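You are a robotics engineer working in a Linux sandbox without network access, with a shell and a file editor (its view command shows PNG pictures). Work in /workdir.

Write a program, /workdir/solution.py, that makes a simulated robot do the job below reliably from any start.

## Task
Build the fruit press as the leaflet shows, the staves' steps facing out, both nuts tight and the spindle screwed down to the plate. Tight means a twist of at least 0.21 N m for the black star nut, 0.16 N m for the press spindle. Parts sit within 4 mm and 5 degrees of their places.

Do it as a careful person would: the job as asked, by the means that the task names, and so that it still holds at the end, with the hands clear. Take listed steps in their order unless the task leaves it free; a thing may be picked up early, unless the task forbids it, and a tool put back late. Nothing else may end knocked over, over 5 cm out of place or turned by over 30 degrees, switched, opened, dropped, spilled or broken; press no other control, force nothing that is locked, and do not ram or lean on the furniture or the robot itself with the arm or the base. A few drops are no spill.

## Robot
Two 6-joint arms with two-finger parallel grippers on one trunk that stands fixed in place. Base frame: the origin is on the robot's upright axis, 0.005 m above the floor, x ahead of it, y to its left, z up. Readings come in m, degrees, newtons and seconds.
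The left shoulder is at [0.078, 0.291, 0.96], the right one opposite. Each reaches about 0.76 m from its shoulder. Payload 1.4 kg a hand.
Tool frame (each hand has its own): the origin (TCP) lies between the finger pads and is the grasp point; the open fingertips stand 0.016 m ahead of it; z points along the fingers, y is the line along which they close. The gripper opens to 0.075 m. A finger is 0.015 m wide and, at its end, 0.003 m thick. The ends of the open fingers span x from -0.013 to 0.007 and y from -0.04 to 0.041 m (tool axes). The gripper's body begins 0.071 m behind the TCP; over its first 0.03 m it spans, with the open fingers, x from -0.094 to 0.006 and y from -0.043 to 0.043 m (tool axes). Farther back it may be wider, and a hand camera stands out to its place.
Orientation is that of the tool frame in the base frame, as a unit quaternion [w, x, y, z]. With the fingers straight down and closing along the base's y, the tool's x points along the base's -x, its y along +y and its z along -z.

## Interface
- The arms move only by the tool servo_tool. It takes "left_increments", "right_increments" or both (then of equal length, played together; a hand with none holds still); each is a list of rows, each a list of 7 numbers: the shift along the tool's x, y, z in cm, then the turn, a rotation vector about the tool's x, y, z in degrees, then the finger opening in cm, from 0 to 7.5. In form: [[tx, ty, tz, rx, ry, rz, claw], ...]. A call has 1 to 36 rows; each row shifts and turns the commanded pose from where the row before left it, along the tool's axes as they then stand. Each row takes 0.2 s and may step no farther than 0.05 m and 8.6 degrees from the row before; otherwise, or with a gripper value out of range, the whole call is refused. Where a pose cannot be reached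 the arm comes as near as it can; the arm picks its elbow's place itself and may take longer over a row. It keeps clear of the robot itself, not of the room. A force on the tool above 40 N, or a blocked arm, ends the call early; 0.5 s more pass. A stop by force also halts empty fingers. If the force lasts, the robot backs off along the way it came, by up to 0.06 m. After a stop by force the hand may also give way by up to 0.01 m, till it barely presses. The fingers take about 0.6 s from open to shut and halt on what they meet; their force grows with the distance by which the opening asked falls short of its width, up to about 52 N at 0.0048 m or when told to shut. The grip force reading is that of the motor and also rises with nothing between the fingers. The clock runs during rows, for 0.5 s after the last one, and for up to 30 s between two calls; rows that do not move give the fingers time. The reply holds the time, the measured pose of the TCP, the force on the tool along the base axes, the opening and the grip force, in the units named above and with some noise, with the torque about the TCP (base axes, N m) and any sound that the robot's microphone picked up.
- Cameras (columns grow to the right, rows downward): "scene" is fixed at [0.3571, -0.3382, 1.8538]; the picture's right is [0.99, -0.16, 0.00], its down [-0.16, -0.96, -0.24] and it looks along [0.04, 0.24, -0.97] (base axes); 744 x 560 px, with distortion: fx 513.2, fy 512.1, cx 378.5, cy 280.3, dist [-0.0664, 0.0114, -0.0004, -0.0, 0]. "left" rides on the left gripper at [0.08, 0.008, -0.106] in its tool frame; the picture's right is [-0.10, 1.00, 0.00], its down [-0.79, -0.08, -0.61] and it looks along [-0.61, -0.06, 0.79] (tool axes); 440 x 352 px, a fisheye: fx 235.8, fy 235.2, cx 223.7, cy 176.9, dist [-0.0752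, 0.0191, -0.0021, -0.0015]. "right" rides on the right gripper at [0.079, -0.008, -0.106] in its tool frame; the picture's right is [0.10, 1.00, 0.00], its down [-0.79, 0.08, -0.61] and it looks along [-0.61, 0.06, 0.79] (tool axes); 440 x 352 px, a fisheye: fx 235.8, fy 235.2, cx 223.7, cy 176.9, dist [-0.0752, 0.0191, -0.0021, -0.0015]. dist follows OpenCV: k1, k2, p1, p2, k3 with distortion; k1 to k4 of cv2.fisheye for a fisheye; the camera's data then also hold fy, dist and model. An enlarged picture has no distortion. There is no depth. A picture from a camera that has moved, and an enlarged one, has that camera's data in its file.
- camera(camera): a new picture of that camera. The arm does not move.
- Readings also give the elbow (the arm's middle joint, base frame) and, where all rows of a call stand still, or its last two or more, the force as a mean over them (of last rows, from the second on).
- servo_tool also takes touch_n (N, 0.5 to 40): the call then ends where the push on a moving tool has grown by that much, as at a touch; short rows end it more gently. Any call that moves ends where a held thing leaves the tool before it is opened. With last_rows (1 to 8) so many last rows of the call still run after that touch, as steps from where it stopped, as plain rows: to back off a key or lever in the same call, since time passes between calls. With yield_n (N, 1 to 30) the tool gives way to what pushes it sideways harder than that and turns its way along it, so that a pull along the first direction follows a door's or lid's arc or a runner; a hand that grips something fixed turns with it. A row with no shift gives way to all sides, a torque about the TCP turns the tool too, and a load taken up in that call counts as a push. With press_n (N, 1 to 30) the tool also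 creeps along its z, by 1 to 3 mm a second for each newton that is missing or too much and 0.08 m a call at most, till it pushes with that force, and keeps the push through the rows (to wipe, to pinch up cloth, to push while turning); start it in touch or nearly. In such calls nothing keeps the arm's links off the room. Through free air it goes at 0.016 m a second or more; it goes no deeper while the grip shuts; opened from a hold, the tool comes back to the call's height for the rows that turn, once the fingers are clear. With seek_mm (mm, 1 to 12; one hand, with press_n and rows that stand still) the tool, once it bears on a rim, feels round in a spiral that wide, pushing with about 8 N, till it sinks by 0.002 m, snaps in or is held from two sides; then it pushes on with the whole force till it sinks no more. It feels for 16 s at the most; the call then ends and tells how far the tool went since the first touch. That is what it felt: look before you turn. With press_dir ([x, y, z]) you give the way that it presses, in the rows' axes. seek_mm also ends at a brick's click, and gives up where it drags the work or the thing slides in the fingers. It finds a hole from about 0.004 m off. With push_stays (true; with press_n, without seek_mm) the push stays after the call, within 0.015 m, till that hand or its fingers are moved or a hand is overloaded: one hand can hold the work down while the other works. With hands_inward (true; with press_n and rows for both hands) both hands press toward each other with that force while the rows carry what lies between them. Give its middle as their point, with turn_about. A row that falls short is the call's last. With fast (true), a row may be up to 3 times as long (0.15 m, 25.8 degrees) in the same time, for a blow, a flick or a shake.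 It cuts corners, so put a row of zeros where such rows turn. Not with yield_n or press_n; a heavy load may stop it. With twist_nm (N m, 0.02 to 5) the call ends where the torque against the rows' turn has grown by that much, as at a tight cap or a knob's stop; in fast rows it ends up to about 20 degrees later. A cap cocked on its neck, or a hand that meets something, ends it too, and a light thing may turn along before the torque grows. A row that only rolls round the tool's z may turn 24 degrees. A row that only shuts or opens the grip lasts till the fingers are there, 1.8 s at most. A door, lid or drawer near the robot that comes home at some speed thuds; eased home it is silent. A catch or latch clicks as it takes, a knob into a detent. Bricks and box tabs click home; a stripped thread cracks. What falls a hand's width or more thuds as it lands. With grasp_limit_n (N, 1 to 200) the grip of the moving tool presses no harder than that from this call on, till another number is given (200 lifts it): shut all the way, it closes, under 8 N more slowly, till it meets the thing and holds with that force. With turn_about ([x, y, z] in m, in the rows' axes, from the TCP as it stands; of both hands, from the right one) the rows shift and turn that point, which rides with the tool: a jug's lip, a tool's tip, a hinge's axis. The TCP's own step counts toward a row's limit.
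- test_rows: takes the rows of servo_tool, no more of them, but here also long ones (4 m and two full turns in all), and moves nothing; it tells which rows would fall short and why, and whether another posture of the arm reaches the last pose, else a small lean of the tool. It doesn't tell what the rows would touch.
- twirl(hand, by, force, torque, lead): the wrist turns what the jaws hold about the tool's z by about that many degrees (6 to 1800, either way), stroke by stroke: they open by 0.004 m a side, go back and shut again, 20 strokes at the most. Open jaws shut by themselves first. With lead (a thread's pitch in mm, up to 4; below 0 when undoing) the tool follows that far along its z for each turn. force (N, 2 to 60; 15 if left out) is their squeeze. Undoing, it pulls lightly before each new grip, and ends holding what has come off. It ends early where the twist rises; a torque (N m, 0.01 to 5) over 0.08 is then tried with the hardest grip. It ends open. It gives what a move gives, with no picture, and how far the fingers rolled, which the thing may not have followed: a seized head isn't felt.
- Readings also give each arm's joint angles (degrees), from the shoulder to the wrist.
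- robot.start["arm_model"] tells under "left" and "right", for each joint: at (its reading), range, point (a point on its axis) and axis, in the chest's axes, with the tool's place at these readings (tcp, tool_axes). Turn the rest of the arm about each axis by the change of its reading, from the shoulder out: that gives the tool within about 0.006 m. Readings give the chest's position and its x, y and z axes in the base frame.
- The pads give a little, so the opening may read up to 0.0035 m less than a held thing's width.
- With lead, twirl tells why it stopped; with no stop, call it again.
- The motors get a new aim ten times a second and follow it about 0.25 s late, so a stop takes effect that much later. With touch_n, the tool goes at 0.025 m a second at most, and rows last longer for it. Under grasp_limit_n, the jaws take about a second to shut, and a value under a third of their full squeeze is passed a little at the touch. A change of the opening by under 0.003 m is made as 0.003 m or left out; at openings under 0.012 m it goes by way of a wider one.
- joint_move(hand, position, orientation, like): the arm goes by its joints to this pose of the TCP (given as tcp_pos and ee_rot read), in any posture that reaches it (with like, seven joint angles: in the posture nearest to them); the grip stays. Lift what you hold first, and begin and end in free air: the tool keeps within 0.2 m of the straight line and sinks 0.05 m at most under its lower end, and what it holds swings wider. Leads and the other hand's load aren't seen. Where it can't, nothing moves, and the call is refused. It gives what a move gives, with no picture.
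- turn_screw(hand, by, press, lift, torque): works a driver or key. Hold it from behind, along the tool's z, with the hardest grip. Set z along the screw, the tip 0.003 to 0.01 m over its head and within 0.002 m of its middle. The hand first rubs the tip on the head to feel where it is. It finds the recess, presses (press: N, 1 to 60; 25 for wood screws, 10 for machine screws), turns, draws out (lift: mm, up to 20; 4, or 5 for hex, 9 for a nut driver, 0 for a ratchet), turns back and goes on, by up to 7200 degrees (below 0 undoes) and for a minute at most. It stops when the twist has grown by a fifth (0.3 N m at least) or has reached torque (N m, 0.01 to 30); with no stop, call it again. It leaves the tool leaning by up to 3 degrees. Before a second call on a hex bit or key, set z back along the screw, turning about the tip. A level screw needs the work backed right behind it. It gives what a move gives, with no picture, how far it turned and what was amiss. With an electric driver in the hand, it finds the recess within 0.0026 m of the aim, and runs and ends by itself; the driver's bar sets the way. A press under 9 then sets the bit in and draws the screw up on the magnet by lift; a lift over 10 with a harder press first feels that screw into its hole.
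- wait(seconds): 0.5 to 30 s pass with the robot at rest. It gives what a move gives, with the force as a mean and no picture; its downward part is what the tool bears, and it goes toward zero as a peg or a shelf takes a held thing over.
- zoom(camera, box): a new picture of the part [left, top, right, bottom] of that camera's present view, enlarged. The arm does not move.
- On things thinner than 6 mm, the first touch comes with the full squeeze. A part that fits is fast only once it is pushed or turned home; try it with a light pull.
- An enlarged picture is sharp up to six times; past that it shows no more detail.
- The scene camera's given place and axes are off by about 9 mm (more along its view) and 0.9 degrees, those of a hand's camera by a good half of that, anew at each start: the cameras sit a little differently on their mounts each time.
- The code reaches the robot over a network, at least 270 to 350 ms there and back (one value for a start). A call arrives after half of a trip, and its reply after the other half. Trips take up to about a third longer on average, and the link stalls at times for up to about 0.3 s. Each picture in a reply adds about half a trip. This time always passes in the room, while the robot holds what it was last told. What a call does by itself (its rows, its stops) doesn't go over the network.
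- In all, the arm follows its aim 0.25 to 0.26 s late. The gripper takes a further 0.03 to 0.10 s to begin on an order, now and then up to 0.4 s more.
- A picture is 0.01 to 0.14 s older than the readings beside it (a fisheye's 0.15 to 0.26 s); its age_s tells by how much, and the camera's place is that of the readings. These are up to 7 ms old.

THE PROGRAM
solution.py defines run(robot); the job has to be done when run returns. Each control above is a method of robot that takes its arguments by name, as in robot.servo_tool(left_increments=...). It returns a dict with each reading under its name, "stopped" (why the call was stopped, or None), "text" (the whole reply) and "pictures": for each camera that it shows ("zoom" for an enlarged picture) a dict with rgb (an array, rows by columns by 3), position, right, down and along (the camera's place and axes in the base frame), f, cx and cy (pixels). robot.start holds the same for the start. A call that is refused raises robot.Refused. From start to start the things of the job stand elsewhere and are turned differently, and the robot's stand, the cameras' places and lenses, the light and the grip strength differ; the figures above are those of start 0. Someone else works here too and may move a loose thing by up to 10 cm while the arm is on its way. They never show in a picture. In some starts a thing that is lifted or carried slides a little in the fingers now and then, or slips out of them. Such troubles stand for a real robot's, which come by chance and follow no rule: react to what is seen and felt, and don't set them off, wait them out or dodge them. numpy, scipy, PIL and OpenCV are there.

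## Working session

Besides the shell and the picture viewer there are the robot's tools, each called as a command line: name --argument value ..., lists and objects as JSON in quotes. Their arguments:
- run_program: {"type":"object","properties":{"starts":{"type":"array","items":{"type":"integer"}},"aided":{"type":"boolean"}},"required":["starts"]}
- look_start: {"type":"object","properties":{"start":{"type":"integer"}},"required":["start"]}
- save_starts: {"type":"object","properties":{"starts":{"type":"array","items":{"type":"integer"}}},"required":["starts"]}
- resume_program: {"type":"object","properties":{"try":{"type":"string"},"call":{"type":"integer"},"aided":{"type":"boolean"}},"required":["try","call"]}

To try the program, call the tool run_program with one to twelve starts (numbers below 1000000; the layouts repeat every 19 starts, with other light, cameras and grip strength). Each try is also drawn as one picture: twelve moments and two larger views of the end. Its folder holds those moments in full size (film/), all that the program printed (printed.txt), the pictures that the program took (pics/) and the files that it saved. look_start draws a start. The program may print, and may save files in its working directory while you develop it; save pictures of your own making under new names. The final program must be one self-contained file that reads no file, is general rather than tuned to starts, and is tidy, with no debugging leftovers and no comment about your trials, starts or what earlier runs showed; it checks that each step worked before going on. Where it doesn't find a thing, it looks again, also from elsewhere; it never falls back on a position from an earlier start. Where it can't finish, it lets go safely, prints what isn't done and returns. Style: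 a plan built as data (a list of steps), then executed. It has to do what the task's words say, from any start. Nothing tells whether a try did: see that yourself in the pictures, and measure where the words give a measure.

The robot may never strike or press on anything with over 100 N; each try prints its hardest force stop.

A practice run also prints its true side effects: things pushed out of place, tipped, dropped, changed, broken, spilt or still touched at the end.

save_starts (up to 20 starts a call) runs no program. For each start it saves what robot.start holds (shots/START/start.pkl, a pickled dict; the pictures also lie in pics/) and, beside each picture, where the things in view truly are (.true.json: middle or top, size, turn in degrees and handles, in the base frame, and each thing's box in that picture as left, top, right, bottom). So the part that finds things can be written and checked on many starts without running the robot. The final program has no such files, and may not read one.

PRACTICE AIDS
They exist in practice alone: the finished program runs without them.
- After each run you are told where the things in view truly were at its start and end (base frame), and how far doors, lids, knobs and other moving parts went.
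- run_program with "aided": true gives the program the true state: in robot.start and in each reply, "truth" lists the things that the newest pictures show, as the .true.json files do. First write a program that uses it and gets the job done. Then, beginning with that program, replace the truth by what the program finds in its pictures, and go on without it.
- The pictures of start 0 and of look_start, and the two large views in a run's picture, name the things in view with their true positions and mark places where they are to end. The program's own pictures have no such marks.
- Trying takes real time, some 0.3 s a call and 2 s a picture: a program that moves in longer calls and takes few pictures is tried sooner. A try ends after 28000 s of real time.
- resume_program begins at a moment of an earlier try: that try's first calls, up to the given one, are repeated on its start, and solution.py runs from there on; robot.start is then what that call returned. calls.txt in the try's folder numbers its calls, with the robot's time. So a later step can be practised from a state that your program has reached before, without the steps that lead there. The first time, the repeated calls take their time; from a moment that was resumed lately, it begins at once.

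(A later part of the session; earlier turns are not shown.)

```bash
cd /workdir; ls; wc -l src/*; cat dev/cfg.json; pgrep -f mock.py; cat src/c_vision.py
```

```text
dev
fz
lg
lr
mont.py
mt.py
old
ov.py
pics
runs
shots
solution.py
src
start0
tab.py
tab2.py
tr
v
versions
   205 src/a_geom.py
   173 src/b_models.py
   430 src/c_vision.py
    83 src/d_kin.py
   273 src/e_arm.py
   363 src/f_plan.py
   105 src/g_find.py
   377 src/h_world.py
   340 src/i_skills.py
   129 src/j_screw.py
   119 src/k_reach.py
   102 src/z_main.py
  2699 total
{"short":true,"full":[],"drop":{}}


# ---------------------------------------------------------------- pictures and edge fitting

class Frame:
    """A pose that hangs on a parent frame (None: the robot's base frame); it may carry a mesh."""

    def __init__(self, local, parent=None, mesh=None):
        self.local, self.parent, self.mesh = local, parent, mesh

    @property
    def T(self):
        return self.local if self.parent is None else self.parent.T @ self.local

    def put(self, T, parent=None):
        self.parent, self.local = parent, T if parent is None else inv(parent.T) @ T

    def chain(self):
        return [self] + (self.parent.chain() if self.parent else [])


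class Belief:
    """The joint covariance of the errors of some frames (shifts along and turns about their own axes)."""

    def __init__(self):
        self.slots, self.P = {}, np.zeros((0, 0))

    def loosen(self, frame, mm, degrees, axes=None, keep=1.0):
        """Add doubt about a frame, given in its own axes or in those of the pose `axes`."""
        if frame not in self.slots:
            self.slots[frame] = slice(len(self.P), len(self.P) + 6)
            self.P = np.pad(self.P, (0, 6))
        slot = self.slots[frame]
        self.P[slot] *= keep
        self.P[:, slot] *= keep
        spread = np.r_[np.ones(3) * mm * MM, np.ones(3) * degrees * DEG]
        A = (np.eye(6) if axes is None else adjoint(inv(frame.T) @ axes)) * spread
        self.P[slot, slot] += A @ A.T
        return self

    def reset(self, frame, mm, degrees, axes=None):
        return self.loosen(frame, mm, degrees, axes, keep=0.0)

    def link(self, frame, other):
        """How the errors move `frame` against `other`, in the axes of `frame`."""
        A, back = np.zeros((6, len(self.P))), inv(frame.T)
        mine, theirs = set(frame.chain()), set(other.chain())
        for part in (mine ^ theirs) & self.slots.keys():
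            A[:, self.slots[part]] = adjoint(back @ part.T) * (1 if part in mine else -1)
        return A

    def doubt(self, frame, other, point=(0, 0, 0)):
        """The deviation (m) of a point of `frame` against `other`."""
        A = (adjoint(inv(pose(point))) @ self.link(frame, other))[:3]
        return np.sqrt(np.trace(A @ self.P @ A.T))

    def move(self, step):
        for frame, slot in self.slots.items():
            if step[slot].any():
                frame.local = frame.local @ pose(step[slot][:3], step[slot][3:])

    def draw(self, rng):
        spread, axes = np.linalg.eigh(self.P)
        return axes @ (np.sqrt(np.maximum(spread - 1e-12, 0)) * rng.normal(size=len(spread))) * (np.diag(self.P) > 0)

    def save(self):
        return self.P.copy(), [frame.local for frame in self.slots]

    def restore(self, saved):
        self.P = saved[0].copy()
        for frame, local in zip(self.slots, saved[1]):
            frame.local = local


SHADE = np.float32(1 / 8192)


def log_colours(rgb, gain=1, blur=0.7):
    """Brightness, red over green and green over blue, as logarithms counted in shades."""
    r, g, b = np.log(cv2.GaussianBlur(rgb * np.float32(gain), (0, 0), blur) / 150 + 0.08).transpose(2, 0, 1)
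    return (np.dstack([(r + g + b) / 3, r - g, g - b]) / SHADE).astype(np.int16)


def white_balance(pixels):
    """The channel gains that bring the commonest green among the pixels, the table's, to its usual value."""
    pixels = pixels[::len(pixels) // 1500 + 1].astype(np.float32)
    r, g, b = np.log(pixels + 12).T
    green = (2 * g - r - b > 0.14) & (r < g + 0.02) & (r > g - 0.3) & (b < g + 0.02) & (g > 4.2)
    if green.sum() < 20:
        return None
    tone = np.c_[g / 0.3, (r - g) / 0.03, (g - b) / 0.04][green]
    alike = np.abs(tone[:, None] - tone[::5]).max(2) < 1
    return np.float32([133, 152, 130]) / np.median(pixels[green][alike[:, alike.sum(0).argmax()]], 0)


def sample(image, uv):
    flat = uv.reshape(-1, 2).astype(np.float32)
    count = len(flat)
    flat = np.pad(flat, ((0, 256 - count % 256), (0, 0))).reshape(-1, 256, 2)
    out = cv2.remap(image, flat, None, cv2.INTER_LINEAR, borderMode=cv2.BORDER_REPLICATE)
    return out.reshape((-1,) + image.shape[2:])[:count].reshape(uv.shape[:-1] + image.shape[2:])


class View:
    """An enlarged (undistorted) picture and the frame of the camera that took it."""

    def __init__(self, picture, camera, gain):
        self.camera, self.blockers = camera, []
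        self.rgb = picture["rgb"]  # DEV
        self.f, self.middle = picture["f"], np.array([picture["cx"], picture["cy"]]) - 0.5
        self.size = np.array(picture["rgb"].shape[1::-1])
        self.colour = log_colours(picture["rgb"], gain)

    def pixels(self, local):
        return self.f * local[..., :2] / np.maximum(local[..., 2:], 1e-3) + self.middle

    def project(self, points):
        return self.pixels(apply(inv(self.camera.T), points))

    def inside(self, uv, border=0):
        return np.all((uv >= border) & (uv <= self.size - 1 - border), -1)

    def rays(self, uv):
        return np.concatenate([(uv - self.middle) / self.f, np.ones(uv.shape[:-1] + (1,))], -1)

    def disc(self, body):
        """The direction to a body, the angle that it spans from there, and its depth."""
        centre = apply(inv(self.camera.T) @ body.T, body.mesh.centre)
        share = body.mesh.radius / norm(centre)
        return unit(centre), np.arcsin(share) if share < 1 else np.pi, centre[2]

    def shows(self, body):
        way, span, _ = self.disc(body)
        rays = unit(self.rays(self.size * np.array([(0.5, 0.5), (0, 0), (0, 1), (1, 0), (1, 1)])))
        return np.arccos(min(way @ rays[0], 1)) < span + np.arccos((rays @ rays[0]).min())

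    def overlap(self, a, b):
        (way_a, span_a, _), (way_b, span_b, _) = self.disc(a), self.disc(b)
        return np.arccos(min(way_a @ way_b, 1)) < span_a + span_b

    def on_level(self, uv, height):
        T = self.camera.T
        d = self.rays(uv) @ T[:3, :3].T
        return T[:3, 3] + d * (height - T[2, 3]) / np.minimum(d[..., 2:], -1e-3)


class Rendering:
    """The bodies as a view should see them."""

    def __init__(self, view, bodies):
        self.view, self.placed = view, {}
        to_camera = inv(view.camera.T)
        parts = [(np.zeros((0, 3, 3)), np.zeros((0, 3)), np.zeros(0, int), np.zeros(0, int))]
        for number, body in enumerate(bodies):
            mesh, T = body.mesh, to_camera @ body.T
            points, normals = apply(T, mesh.points), mesh.normals @ T[:3, :3].T
            corners = points[mesh.faces]
            front = (corners[:, 0] * normals).sum(1) < 0
            self.placed[body] = number, T, front
            shown = front & (corners[..., 2].max(1) > 0.002)
            parts.append((corners[shown], normals[shown], mesh.material[shown], np.full(shown.sum(), number)))
        corners, self.normals, self.material, self.owner = (np.concatenate(p) for p in zip(*parts))
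        self.offset = (corners[:, 0] * self.normals).sum(1)
        grazed = self.offset > -0.45 * norm(corners[:, 0], axis=1)
        self.material = np.where(grazed & np.isin(self.material, (BLACK, GREY)), GLOSS, self.material)
        self.rims = np.cross(corners, np.roll(corners, -1, 1))
        uv, behind = view.pixels(corners), 1e6 * (corners[..., 2:].min(1) < 0.002)
        self.low, self.high = uv.min(1) - behind, uv.max(1) + behind
        self.material, self.owner = np.r_[self.material, UNKNOWN], np.r_[self.owner, -1]
        self.normals, self.offset = np.vstack([self.normals, np.zeros(3)]), np.r_[self.offset, 1]

    def cast(self, uv):
        """The nearest triangle (-1 for none) and its depth under each pixel."""
        order = np.argsort(uv[:, 0])
        start = np.searchsorted(uv[order, 0], self.low[:, 0])
        count = np.searchsorted(uv[order, 0], self.high[:, 0]) - start
        t = np.repeat(np.arange(len(start)), count)
        p = order[np.arange(len(t)) + np.repeat(start - np.cumsum(count) + count, count)]
        near = (uv[p, 1] >= self.low[t, 1]) & (uv[p, 1] <= self.high[t, 1])
        t, p = t[near], p[near]
        rays = self.view.rays(uv)
        hit = (np.einsum("nij,nj->ni", self.rims[t], rays[p]) <= 0).all(1)
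        t, p = t[hit], p[hit]
        z = self.offset[t] / np.minimum((rays[p] * self.normals[t]).sum(1), -1e-9)
        far_first = np.argsort(-z)
        face, depth = np.full(len(uv), -1), np.full(len(uv), np.inf)
        face[p[far_first]], depth[p[far_first]] = t[far_first], z[far_first]
        return face, depth

    def edges(self, body, most=350):
        """Visible edge points of a body: place and direction in its frame, and the material on each side."""
        mesh, view = body.mesh, self.view
        number, T, front = self.placed[body]
        facing = front[mesh.sides].sum(1)
        ends = mesh.points[mesh.edges[(facing == 1) | (mesh.crease & (facing == 2))]]
        seen = apply(T, ends.reshape(-1, 3)).reshape(-1, 2, 3)
        length = np.minimum(norm(np.diff(view.pixels(seen), axis=1)[:, 0], axis=1), 600) * (seen[..., 2].min(1) > 0.01)
        total = np.r_[0, np.cumsum(length)]
        along = np.arange(1.5, total[-1], max(3.0, total[-1] / 6000))
        k = np.searchsorted(total, along) - 1
        way = ends[k, 1] - ends[k, 0]
        points = ends[k, 0] + way * ((along - total[k]) / length[k])[:, None]
        keep = np.flatnonzero(view.inside(view.pixels(apply(T, points)), 4))
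        keep = keep[::len(keep) // (3 * most) + 1]
        points, way = points[keep], unit(way[keep])
        local, uv, across = edge_pixels(view, T, points, way)
        face, depth = self.cast(np.vstack([uv, uv - 1.6 * across, uv + 1.6 * across]))
        (_, a, b), (z, za, zb) = face.reshape(3, -1), np.minimum(depth, 9).reshape(3, -1)
        flat = (same_stuff(self.material[a], self.material[b]) & ((self.normals[a] * self.normals[b]).sum(1) > 0.93)
                & (np.abs(za - zb) < 0.004))
        fold = ((self.normals[b] - self.normals[a])[:, :2] * across).sum(1)
        on_both = np.all([np.abs((local * self.normals[s]).sum(1) - self.offset[s]) < 0.001 for s in (a, b)], 0)
        hued = np.isin(self.material[[a, b]], (TABLE, WOOD, RED)).all(0) & (self.material[a] != self.material[b])
        groove = on_both & (fold < -0.3) & ~hued
        keep = np.flatnonzero((z > local[:, 2] - 0.0008) & ~flat & ~groove
                              & ((self.owner[a] == number) | (self.owner[b] == number)))
        keep = keep[np.linspace(0, len(keep) - 1, min(most, len(keep))).astype(int)]
        return points[keep], way[keep], self.material[a[keep]], self.material[b[keep]]


def edge_pixels(view, T, points, way):
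    local = apply(T, points)
    uv = view.pixels(local)
    d = unit(view.pixels(local + 1e-4 * way @ T[:3, :3].T) - uv)
    return local, uv, np.c_[-d[:, 1], d[:, 0]]


# Ranges of the three log colours for each material, as seen next to the table's green.
LOOKS = np.array([
    [(-9, 9), (-9, 9), (-9, 9)],
    [(-1.0, 0.4), (-0.16, -0.085), (0.10, 0.20)],
    [(-1.5, 0.4), (0.10, 0.28), (0.17, 0.44)],
    [(-2.1, 0.1), (0.40, 1.50), (-0.07, 0.20)],
    [(-2.8, -0.42), (-0.11, 0.06), (-0.09, 0.09)],
    [(-0.7, 0.7), (-0.16, 0.16), (-0.06, 0.19)],
    [(-0.85, 0.7), (-0.05, 0.05), (-0.04, 0.09)],
    [(-1.2, 0.5), (0.00, 0.25), (0.38, 1.50)],
    [(-2.2, -0.15), (-0.05, 0.04), (-0.18, 0.01)],
    [(-2.8, 0.7), (-0.11, 0.12), (-0.14, 0.14)],
], np.float32)
SOFTNESS = np.float32([0.2, 0.035, 0.05])


def same_stuff(a, b):
    return (a == b) | ((np.maximum(a, b) == GLOSS) & np.isin(np.minimum(a, b), (BLACK, GREY)))


def likeness(colour, material):
    """How much colours look like a material, from 0 to 1."""
    low, high = LOOKS[material, :, 0], LOOKS[material, :, 1]
    off = (np.maximum(low - colour, 0) + np.maximum(colour - high, 0)) / SOFTNESS
    return np.exp(-0.5 * (off * off).sum(-1))


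class Edges:
    """A body's edge points in one view, and the picture's edges that each might be."""

    def __init__(self, rendering, body, reach, most):
        self.view, self.body = rendering.view, body
        self.points, self.way, a, b = rendering.edges(body, most)
        _, self.uv, self.across = edge_pixels(self.view, self.to_camera(), self.points, self.way)
        steps = np.arange(-reach - 3, reach + 4)
        line = SHADE * sample(self.view.colour, self.uv[:, None] + steps[:, None] * self.across[:, None])
        plain = same_stuff(a, b)
        dark = np.isin([a, b], (BLACK, GREY, GLOSS, STEEL, WHITE)).any(0)
        gain = np.where((plain | dark)[:, None], np.float32([1, 1.5, 1]), np.float32([0.25, 2, 1]))
        level = np.exp(line[..., :1])
        slope = np.dstack([(level[:, 4:-2] - level[:, 2:-4]) / level.mean(1, keepdims=True), line[:, 4:-2, 1:] - line[:, 2:-4, 1:]])
        strength = norm(slope * gain[:, None], axis=2)
        fits = []
        for side, own, other in ((line[:, :-6], a, b), (line[:, 6:], b, a)):
            unknown = (own == UNKNOWN)[:, None]
            like = likeness(side, np.where(own == UNKNOWN, other, own)[:, None])
            fits.append(np.where(unknown, 1 - 0.7 * like, 0.08 + 0.92 * like))
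        left, mid, right = strength[:, :-2], strength[:, 1:-1], strength[:, 2:]
        score = (mid >= left) * (mid > right) * mid ** 2 / (mid ** 2 + np.where(plain, 0.1, 0.16)[:, None] ** 2)
        score = score * (fits[0] * fits[1])[:, 1:-1]
        place = steps[4:-4] + 0.5 * (right - left) / np.maximum(2 * mid - left - right, 1e-6)
        best = np.argsort(-score, 1)[:, :4]
        self.score, self.place = np.take_along_axis(score, best, 1), np.take_along_axis(place, best, 1)
        self.worth = np.where(plain, 0.35, 1.0)

    def to_camera(self):
        return inv(self.view.camera.T) @ self.body.T

    def match(self, spread):
        """For each point: its place in the camera's frame, the pixels to go and how sure that is."""
        local = apply(self.to_camera(), self.points)
        gap = self.place - ((self.view.pixels(local) - self.uv) * self.across).sum(1)[:, None]
        weight = self.score * np.exp(-0.5 * np.minimum((gap / spread) ** 2, 60))
        total = weight.sum(1)
        return local, (weight * gap).sum(1) / (total + 1e-20), total / (total + 0.12)

    def agreement(self, spread):
        return (self.match(spread)[2] * self.worth).sum(), self.worth.sum()

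    def jacobian(self, local):
        """Pixels that each point moves across its edge for a small move of the body."""
        push = np.c_[self.across, -(self.across * local[:, :2]).sum(1) / local[:, 2]] * self.view.f / local[:, 2:]
        push = push @ self.to_camera()[:3, :3]
        return np.c_[push, np.cross(self.points, push)]


Fit = namedtuple("Fit", "quality count")
GOOD_FIT, FAIR_FIT, POOR_FIT = 0.62, 0.56, 0.42


def support(result):
    """A measure by which to compare shapes with different numbers of edges."""
    return result.count * (result.quality - POOR_FIT)


def fit(belief, views, bodies, scenery=(), reach=0.006, most=300, guess=0.0):
    """Update the belief till the bodies' edges, which may be `reach` off, lie on those of the pictures.

    Gives for each body the share of its visible edges that were found, and how many are visible.
    """
    moved, found = np.zeros(len(belief.P)) + guess, []
    belief.move(moved)
    for width in [reach / 2.2 ** k for k in range(8) if reach / 2.2 ** k > 0.0012] + [0.0005]:
        found = []
        for view in views:
            shown = [body for body in bodies if view.shows(body)]
            everything = dict.fromkeys([*bodies, *scenery, *view.blockers])
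            rendering = shown and Rendering(view, [b for b in everything if any(view.overlap(b, s) for s in shown)])
            for body in shown:
                scale = view.f / max(view.disc(body)[2], 0.08)
                pixels = float(np.clip(width * scale, 2, 45))
                edges = Edges(rendering, body, int(1.3 * pixels) + 3, most if width < 0.003 else most // 2)
                if len(edges.points) > 5:
                    found.append((edges, pixels, 0.0003 * scale))
        if not found:
            break
        A = np.vstack([belief.link(edges.body, edges.view.camera) for edges, _, _ in found])
        PA = belief.P @ A.T
        S, H, g = A @ PA, np.zeros((len(A), len(A))), np.zeros(len(A))
        for shrink in (0.7, 0.6, 0.5, 0.45, 0.4):
            for k, (edges, pixels, rough) in zip(range(0, len(A), 6), found):
                spread = max(pixels * shrink, 0.9)
                local, gap, sure = edges.match(spread)
                J = edges.jacobian(local)
                weight = sure * edges.worth / ((spread ** 2 + rough ** 2) * (2 + len(gap) / 40))
                H[k:k + 6, k:k + 6], g[k:k + 6] = J.T @ (J * weight[:, None]), J.T @ (weight * gap)
            gain = PA @ inv(np.eye(len(A)) + H @ S)
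            step = gain @ (g + H @ A @ moved) - moved
            belief.move(step)
            moved += step
    else:
        P = belief.P - gain @ H @ PA.T
        belief.P = (P + P.T) / 2
    DEBUG_FIT(views, found)  # DEV
    sums = {b: np.sum([e.agreement(max(1.5, r)) for e, _, r in found if e.body is b] + [(0, 1e-9)], 0) for b in bodies}
    return {body: Fit(hits / count, count) for body, (hits, count) in sums.items()}


def best_fit(belief, views, bodies, scenery, reach, tries):
    """Fit from several first guesses till one agrees well; the belief stays as it was if none does."""
    rng, before = np.random.default_rng(0), belief.save()
    best = 0.0, before
    for attempt in range(tries):
        result = fit(belief, views, bodies, scenery, reach, guess=belief.draw(rng) if attempt else 0.0)
        quality = min((f.quality for f in result.values() if f.count > 15), default=0.0)
        LOG("   fit", len(views), *[(round(f.quality, 2).item(), int(f.count)) for f in result.values()])  # DEV
        if quality > best[0]:
            best = quality, belief.save()
        belief.restore(before)
        if best[0] > GOOD_FIT - 0.02 * attempt:
            break
    if best[0] > POOR_FIT:
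        belief.restore(best[1])
    return best[0]


class Eye:
    """One of the robot's cameras."""

    def __init__(self, robot, name, frame):
        picture = robot.start["pictures"][name]
        self.robot, self.name, self.frame = robot, name, frame
        self.size = np.array(picture["rgb"].shape[1::-1])
        self.focal = np.array([picture["f"], picture.get("fy", picture["f"])])
        self.middle = np.array([picture["cx"], picture["cy"]])
        self.fisheye, self.bend = picture.get("model") == "fisheye", picture.get("dist", (0, 0))[:2]
        w, h = self.size // 6
        gain = white_balance(cv2.blur(picture["rgb"], (4, 4))[h:-h, w:-w].reshape(-1, 3))
        self.gain = np.ones(3) if gain is None else gain

    def pixels(self, local):
        off = norm(local[..., :2], axis=-1, keepdims=True) + 1e-9
        angle = np.minimum(np.arctan2(off, local[..., 2:]), 1.4 if self.fisheye else 1.0)
        r = angle if self.fisheye else np.tan(angle)
        return local[..., :2] / off * r * (1 + self.bend[0] * r ** 2 + self.bend[1] * r ** 4) * self.focal + self.middle

    def faces(self, point):
        """Whether a point is well in a hand camera's picture, and not behind the fingers."""
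        u, v = self.pixels(apply(inv(self.frame.T), point)) / self.size
        return 0.2 < u < 0.8 and 0.14 < v < 0.47

    def zoom(self, low, high):
        box = [int(v) for v in (*low, *high)]
        return View(self.robot.zoom(camera=self.name, box=box)["pictures"]["zoom"], self.frame, self.gain)

    def tiles(self, points):
        """Enlarged views that together show the points, as far as they are in sight."""
        uv = self.pixels(apply(inv(self.frame.T), points))
        limit = self.size * (1, 0.6 if self.fisheye else 1)
        uv = uv[np.all((uv > 0) & (uv < limit), 1)]
        if len(uv) < 10:
            return []
        low, span = uv.min(0), np.maximum(np.ptp(uv, axis=0), 40)
        count = np.ceil(span / 230)
        return [self.zoom(np.maximum(low + span * k / count - 22, 0), np.minimum(low + span * (k + 1) / count + 22, self.size))
                for k in grid(*map(np.arange, count))]

    def at(self, points, margin=0.01):
        """An enlarged view of the points, or None if they are out of sight."""
        local = apply(inv(self.frame.T), points)
        uv = self.pixels(local)
        uv = uv[np.all((uv > 0) & (uv < self.size), 1)]
        if len(uv) < 0.25 * len(local):
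            return None
        half = np.ptp(uv, axis=0) / 2 + margin * self.focal / norm(local.mean(0))
        half = np.maximum(half, max(self.size[0] / 12, 0.7 * half.max()))
        centre = (uv.min(0) + uv.max(0)) / 2
        return self.zoom(np.maximum(centre - half, 0), np.minimum(centre + half, self.size))


def camera_pose(picture):
    u, _, v = np.linalg.svd(np.array([picture["right"], picture["down"], picture["along"]]).T)
    return pose(picture["position"], u @ v)
```

```bash
cd /workdir; cat src/i_skills.py
```

```text
# ---------------------------------------------------------------- handling the parts

def holding(arm, T):
    """The tool's pose when what it holds has the pose T."""
    return T @ inv(arm.held.local)


def roomiest_opening(world, arm, thing, T, width):
    """How far to open the fingers round a thing so that they stay clear of both it and its neighbours."""
    others = [other for other in world.things if other not in (thing, world.table)]
    q = arm.solve(np.array([T, shifted(T, 0.02 * Z)]))
    gaps = np.minimum(np.array([12, 9, 7, 5, 3, 1.8]) * MM, (WIDE_OPEN - width) / 2)
    return width + 2 * max(gaps, key=lambda gap: min(gap, clearance(arm, q, others, width + 2 * gap).min() + 0.001) + gap / 5)


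def flat_axes(T):
    """Level axes, the second of which is the line along which the fingers close."""
    closing = unit(T[:3, 1] * (1, 1, 0))
    return np.array([np.cross(closing, Z), closing, Z]).T


def grasps_that_fit(arm, kind):
    """The grasps that the fingers' present opening allows."""
    return (kind.widths - 0.0045 < arm.width) & (arm.width < kind.widths + 0.003) & (arm.width > 0.0012) & (kind.costs < PASSING)


def reach_for(world, arm, thing, number):
    """Bring the open fingers round a thing, for one of its grasps."""
    grasp, width = thing.kind.grasps[number], thing.kind.widths[number]
    if room(thing.skin(), [Shadow(world.other(arm))], enough=0.1) < 0.08:
        world.make_way(world.other(arm))
    arm.grip(roomiest_opening(world, arm, thing, thing.T @ grasp, width))
    world.move(arm, arm.solve(shifted(thing.T @ grasp, 0.04 * Z)))
    if not see(world, [arm.eye, world.eye], thing):
        raise Mistaken(f"the {thing.kind.name} is the other way round")
    axes, gap = flat_axes(thing.T @ grasp), (arm.opening - width) / 2 / MM
    arm.settle(shifted(thing.T @ grasp, 0.03 * Z), tolerance((3, gap / 3, 8), 2, axes))
    arm.glide(shifted(thing.T @ grasp, 0.002 * Z))
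    world.look([arm.eye], [thing], 0.004)
    arm.settle(thing.T @ grasp, tolerance((2, 1.3, 1.6), 2, axes))


def see(world, eyes, thing, mm=2, degrees=5):
    """Find a loose thing again near where it is believed to be; gives whether it is the way round that was believed."""
    world.may_have_moved(thing, mm, degrees)
    quality = world.look(eyes, [thing], (4 + 1.5 * mm) * MM, 1 + mm)
    if world.turned_round(eyes, thing):
        return False
    if quality < SEEN_FIT[0]:
        world.forget(thing)
        raise Trouble(f"the {thing.kind.name} is not where it was expected")
    COMPARE(world, [thing])  # DEV
    return True


def take_hold(world, arm, thing, skew=0.7):
    """Shut the fingers on a thing, which then rides with the tool; one that stood askew turns to lie flat on the pads."""
    kind, opening = thing.kind, arm.opening
    arm.grip(0, kind.squeeze)
    offs = inv(arm.tool.T) @ thing.T @ kind.grasps
    misfit = norm(offs[:, :3, 3], axis=1) + 0.015 * norm(offs[:, :3, :3] - np.eye(3), axis=(1, 2)) + ~grasps_that_fit(arm, kind)
    number = misfit.argmin()
    LOG("  gripped", kind.name, number, kind.widths[number] / MM, arm.width / MM, misfit[number])  # DEV
    if misfit[number] > 0.05:
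        arm.grip(opening)
        raise Trouble(f"the fingers did not close properly on the {kind.name}")
    off = twist(offs[number]) * (1, 0, 1, 0, 1, 0)
    thing.parent, thing.local, arm.held = arm.tool, pose(off[:3], off[3:]) @ inv(kind.grasps[number]), thing
    world.belief.reset(thing, (1.5, 0.4, 1.5), (skew, 3, skew), arm.tool.T)


def pick_up(world, arm, thing, number):
    reach_for(world, arm, thing, number)
    take_hold(world, arm, thing, 0.7 + 2 * min(thing.kind.costs[number], 2))
    thing.place = None
    arm.lift()
    inspect(world, arm, [arm.eye, world.eye], [thing], 0.008)
    COMPARE(world, [thing])  # DEV
    LOG("  in hand", twist(thing.local @ thing.kind.grasps[number]) / np.repeat([MM, DEG], 3))  # DEV


def inspect(world, arm, eyes, bodies, reach, slide=1.0, regions=None):
    """See how the held thing sits in the fingers, allowing for ever larger slides."""
    before, best = world.belief.save(), (0, None)
    for slide, reach, tries in ((slide, reach, 2), (5, 0.016, 8), (14, 0.025, 20)):
        world.belief.loosen(arm.held, min(slide, 6) * np.array([1.5, 0.2, 1.5]), slide * np.array([0.5, 3, 0.5]), arm.tool.T)
        best = max(best, (world.look(eyes, bodies, reach, tries, regions), world.belief.save()), key=first)
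        world.belief.restore(before)
        if best[0] > FAIR_FIT:
            break
    if best[0] < POOR_FIT:
        raise Trouble(f"the {arm.held.kind.name} does not sit in the fingers")
    world.belief.restore(best[1])


def let_go(world, arm, T, parent):
    """Open the fingers, taking the held thing to be at T from now on."""
    thing = arm.held
    opening = roomiest_opening(world, arm, thing, arm.tool.T, arm.width + 0.001)
    thing.put(T, parent)
    arm.held = None
    arm.relax()
    arm.grip(opening)
    world.belief.reset(thing, 0.5, 0)


def put_down(world, arm, wish=None, shun=None):
    thing, T = arm.held, place_aside(world, arm, wish, shun)
    world.move(arm, arm.solve(holding(arm, shifted(T, 0.04 * Z))))
    with contextlib.suppress(Trouble):
        inspect(world, arm, [arm.eye, world.eye], [thing], 0.008)
    if not can_hold_at(world, arm, [T]):
        raise Trouble(f"the {thing.kind.name} has slid in the fingers")
    arm.glide(holding(arm, shifted(T, 0.01 * Z)))
    arm.settle(holding(arm, shifted(T, 0.008 * Z)), tolerance(4, (1, 1, 3)), thing.local[:3, 3])
    arm.glide(shifted(arm.tool.T, (T[2, 3] - thing.T[2, 3] - 0.007) * Z), 0.003, learn=False)
    let_go(world, arm, shifted(T, (thing.T - T)[:3, 3] * (1, 1, 0)), world.level)
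    arm.lift()
    see(world, [arm.eye, world.eye], thing)


def can_hold_at(world, arm, places):
    """Whether the hand can bring the held part to some poses, as it now sits in the fingers."""
    q = arm.solve(holding(arm, np.array(places)))
    return in_range(q) and clearance(arm, q, world.obstacles(arm), arm.width).min() > -0.004


def set_down_here(world, arm):
    """Lower the held part onto whatever lies beneath it, and let go."""
    thing, drops = arm.held, np.arange(0, 0.3, 0.002)
    gaps = room(thing.skin() - drops[:, None, None] * Z, world.obstacles(arm))
    arm.glide(shifted(arm.tool.T, -drops[np.argmax(gaps < min(gaps[0], 0) - 0.002)] * Z), 0.004, learn=False)
    let_go(world, arm, thing.T, world.level)


def easiest_grasp(world, thing):
    """The arm and the number of the grasp."""
    costs = pick_costs(world, thing)
    if costs.min() == np.inf:
        raise Trouble(f"no hand can get at the {thing.kind.name}")
    k, number = np.unravel_index(costs.argmin(), costs.shape)
    return world.arms[k], number


def set_aside(world, thing, shun):
    """Move a loose part away from some points."""
    arm, number = easiest_grasp(world, thing)
    thing.vacated.append(thing.T[:3, 3])
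    pick_up(world, arm, thing, number)
    put_down(world, arm, shun=shun)


def take(world, kind, goals, moves, bias):
    """Get a part in hand so that it can go to one of the goals, and make the moves there; gives the last carry."""
    def plan_for(parts):
        return plan_carry(world, parts, goals, moves, bias)

    for _ in range(8):
        if not world.loose(kind):
            raise Hopeless(f"no {kind.name} is to be seen")
        carry = plan_for(world.loose(kind))
        if carry is None:
            free_part(world, min(world.loose(kind), key=lambda thing: world.reach(thing.centre())), plan_for)
            continue
        with contextlib.suppress(Mistaken):
            pick_up(world, carry.arm, carry.thing, carry.grasp)
            if carry.goal is not None and can_hold_at(world, carry.arm, [UPRIGHT, *moves] @ carry.to):
                return carry
            if carry.goal is not None:
                same_lean = np.arange(len(kind.grasps)) % len(LEANS) == carry.grasp % len(LEANS)
                bias = bias + 1.5 * np.concatenate([same_lean * (arm is carry.arm) for arm in world.arms])
            put_down(world, carry.arm, carry.to if carry.goal is None else None)
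    raise Trouble(f"the {kind.name} does not come to hand")


def fetch(world, kind, places, shifts, bias=0.0):
    """Bring a part to the first of some shifts from one of its places, held so that it can go to all of them."""
    bias = bias + np.tile(np.where(kind.costs < MAKESHIFT, 0, np.inf), 2)
    carry = take(world, kind, world.base.T @ places, [pose(world.base.T[:3, :3] @ shift) for shift in shifts], bias)
    carry.thing.place = Frame(places[carry.goal], world.base)
    fitting = Fitting(world, carry.arm, carry.thing)
    fitting.come(fitting.tool_at(shifts[0]))
    if world.turned_round(fitting.eyes, carry.thing):
        raise Mistaken(f"the {kind.name} is held the wrong way round")
    return fitting


class Fitting:
    """A hand at work on a part at its place on the press, watched by all cameras."""

    def __init__(self, world, arm, thing):
        self.world, self.arm, self.thing, self.off = world, arm, thing, thing.off
        self.eyes = [arm.eye, world.eye]

    def come(self, T, postures=()):
        world, arm = self.world, self.arm
        world.move(arm, arm.solve(T))
        self.eyes = world.watch(arm, self.thing.T[:3, 3] - 0.02 * Z, postures)
        world.belief.loosen(world.base, (0.3, 0.3, 0), (0, 0, 0.1))
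        self.look(0.008)

    def tool_at(self, shift):
        return holding(self.arm, self.world.base.T @ shifted(self.thing.place.local, shift))

    def look(self, reach, slide=1.0):
        thing, world = self.thing, self.world
        near = np.vstack([thing.kind.skin * (1.1, 1.1, 0.9), thing.kind.skin - 0.025 * Z, 0.045 * np.array([X, Y, -X, -Y])])
        regions = [near[near[:, 0] * side > 0.03] for side in (-1, 1)] if thing.kind is BAR else [near]
        regions = [apply(thing.T, points) for points in regions]
        bodies = [thing, *(world.fitted(BAR) if thing.kind is SPINDLE else [world.base])]
        if self.arm.held:
            inspect(world, self.arm, self.eyes, bodies, reach, slide, regions)
        elif world.look(self.eyes, bodies, reach, 3, regions) < POOR_FIT:
            raise Trouble(f"the {thing.kind.name} is not where it should be")
        LOG("  seen", self.off() / np.repeat([MM, DEG], 3), world.belief.doubt(thing, bodies[1]) / MM)  # DEV
        COMPARE(world, [thing])  # DEV

    def line_up(self, height, mm, degrees):
        """Hold the part just over a height, so that a dip of the shoulder alone brings it there in line."""
        arm, place = self.arm, self.thing.place.T
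        if not can_hold_at(self.world, arm, [place, shifted(place, (height + 0.008) * Z)]):
            raise Trouble(f"the {self.thing.kind.name} has slid in the fingers")
        if norm(self.off()[:2]) > 0.012 or norm(self.off()[3:]) > 6 * DEG:
            arm.glide(self.tool_at(max(self.off()[2], height + 0.02) * Z))
        arm.glide(self.tool_at((height + 0.008) * Z))
        for attempt in range(4):
            foot = self.thing.local[:3, 3]
            way, lift = arm.swing(foot)
            weight = tolerance((mm, mm, 2.5), degrees, np.array([X, Y, way]).T)
            over = arm.chain(arm.toward(self.tool_at(height * Z)) + 0.005 * lift)[6] @ inv(arm.chain(arm.q)[6]) @ arm.tool.T
            if attempt and norm(weight @ arm.miss(over, foot)) < 1.5:
                break
            arm.settle(over, weight, foot)
            self.look(0.003, 0.1)

    def dip(self, height):
        """Lower the part to a height with the shoulder alone, which keeps it from wandering."""
        for extra in (0.002, 0.006):
            if self.off()[2] > height + 0.002:
                lift = self.arm.swing(self.thing.local[:3, 3])[1]
                self.arm.follow(self.arm.q - np.linspace(0.002, self.off()[2] - height + extra, 7)[:, None] * lift, learn=False)
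                LOG("  dipped", self.off() / np.repeat([MM, DEG], 3))  # DEV

    def work_down(self, height):
        """Lower the part to a height, circling a little where it catches; gives whether it got there."""
        caught = 0
        while caught < 4:
            before = self.off()[2]
            self.arm.glide(self.tool_at(max(before - 0.02, height - 0.002 - 0.003 * caught) * Z), 0.003, False, 0.0018 * caught)
            LOG("  pushed", caught, self.off() / np.repeat([MM, DEG], 3))  # DEV
            self.look(0.006)
            if self.off()[2] < height + 0.0028:
                return True
            caught = caught + 1 if self.off()[2] > before - 0.005 else 0
        return False

    def lower(self, gates, degrees, end=0.0):
        """Bring the part down through some narrow gates, each a height and the play there (mm)."""
        for _ in range(5):
            for height, mm in gates:
                self.line_up(height * MM, mm, degrees)
                self.dip(max((height - 7) * MM, end))
            if self.work_down(end):
                return
            self.arm.glide(self.tool_at((gates[0][0] + 15) * MM * Z), 0.004, False)
            self.look(0.008)
        raise Trouble(f"the {self.thing.kind.name} does not go into its place")

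    def release(self, height=0.0):
        world, thing, off = self.world, self.thing, self.off()
        let_go(world, self.arm, thing.place.T @ yawed(off[5], (*off[:2], height)), world.base)
        world.belief.reset(thing, 1, (1, 1, 2))

    def leave(self):
        """Set the part right within its play and let go of it; take it again if it doesn't stay so."""
        arm, thing = self.arm, self.thing
        for again in (True, True, False):
            for _ in range(3):
                if norm(self.off()[:2]) > 0.0016 or not thing.sits_well(3.5, 2.5):
                    arm.settle(self.tool_at(0.0012 * Z), tolerance((0.8, 0.8, 1.2), 1.2), thing.local[:3, 3], 5)
                    self.look(0.003, 0.3)
            self.release()
            self.look(0.005)
            if thing.sits_well(2.8, 3.5) or not again:
                break
            take_hold(self.world, arm, thing)
            self.look(0.005)
        arm.lift()
        if not thing.sits_well():
            raise Trouble(f"the {thing.kind.name} does not sit well")


def free_places_of(world, step):
    taken = [thing.place.local[:3, 3] for thing in world.fitted(step.kind)]
    return np.array([T for T in step.places if all(norm(place - T[:3, 3]) > 0.03 for place in taken)])


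def push_back(world, thing):
    """Set a part right without lifting it."""
    arm, number = easiest_grasp(world, thing)
    reach_for(world, arm, thing, number)
    take_hold(world, arm, thing)
    fitting = Fitting(world, arm, thing)
    fitting.look(0.005)
    fitting.leave()


def insert(world, step, bias=0.0):
    """Lower a part into its place; one that has shifted under later parts is only pushed back."""
    shifted_ones = [thing for thing in world.loose(step.kind) if thing.place and thing.sits_well(15, 20)]
    if shifted_ones and any(world.fitted(later) for later in list(world.steps)[list(world.steps).index(step.kind) + 1:]):
        return push_back(world, shifted_ones[0])
    fitting = fetch(world, step.kind, free_places_of(world, step), [(step.gates[0][0] + 25) * MM * Z], bias)
    fitting.lower(step.gates, step.degrees)
    return fitting.leave()


def insert_stave(world, step):
    pull = plan_base_shift(world, free_places_of(world, step))
    if pull:
        pull_base(world, *pull)
    costs = filling_costs(world, STAVE, world.base.T @ free_places_of(world, step), LIFT)
    insert(world, step, costs[:, None] - costs.min())


def slide_in(world, step):
    """Set the part down before its place and push it in."""
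    before = -0.024 * Y
    fitting = fetch(world, step.kind, step.places, [before + 0.04 * Z, before])
    arm = fitting.arm
    arm.glide(fitting.tool_at(before + 0.006 * Z))
    arm.settle(fitting.tool_at(before + 0.003 * Z), tolerance(2, 2), fitting.thing.local[:3, 3])
    for push in (0.002, 0.004, 0.006, 0.008):
        arm.glide(fitting.tool_at(push * (Y - Z)), 0.003, learn=False)
        fitting.look(0.005)
        if norm(fitting.off()[:3]) < 0.0028:
            break
    fitting.leave()
```

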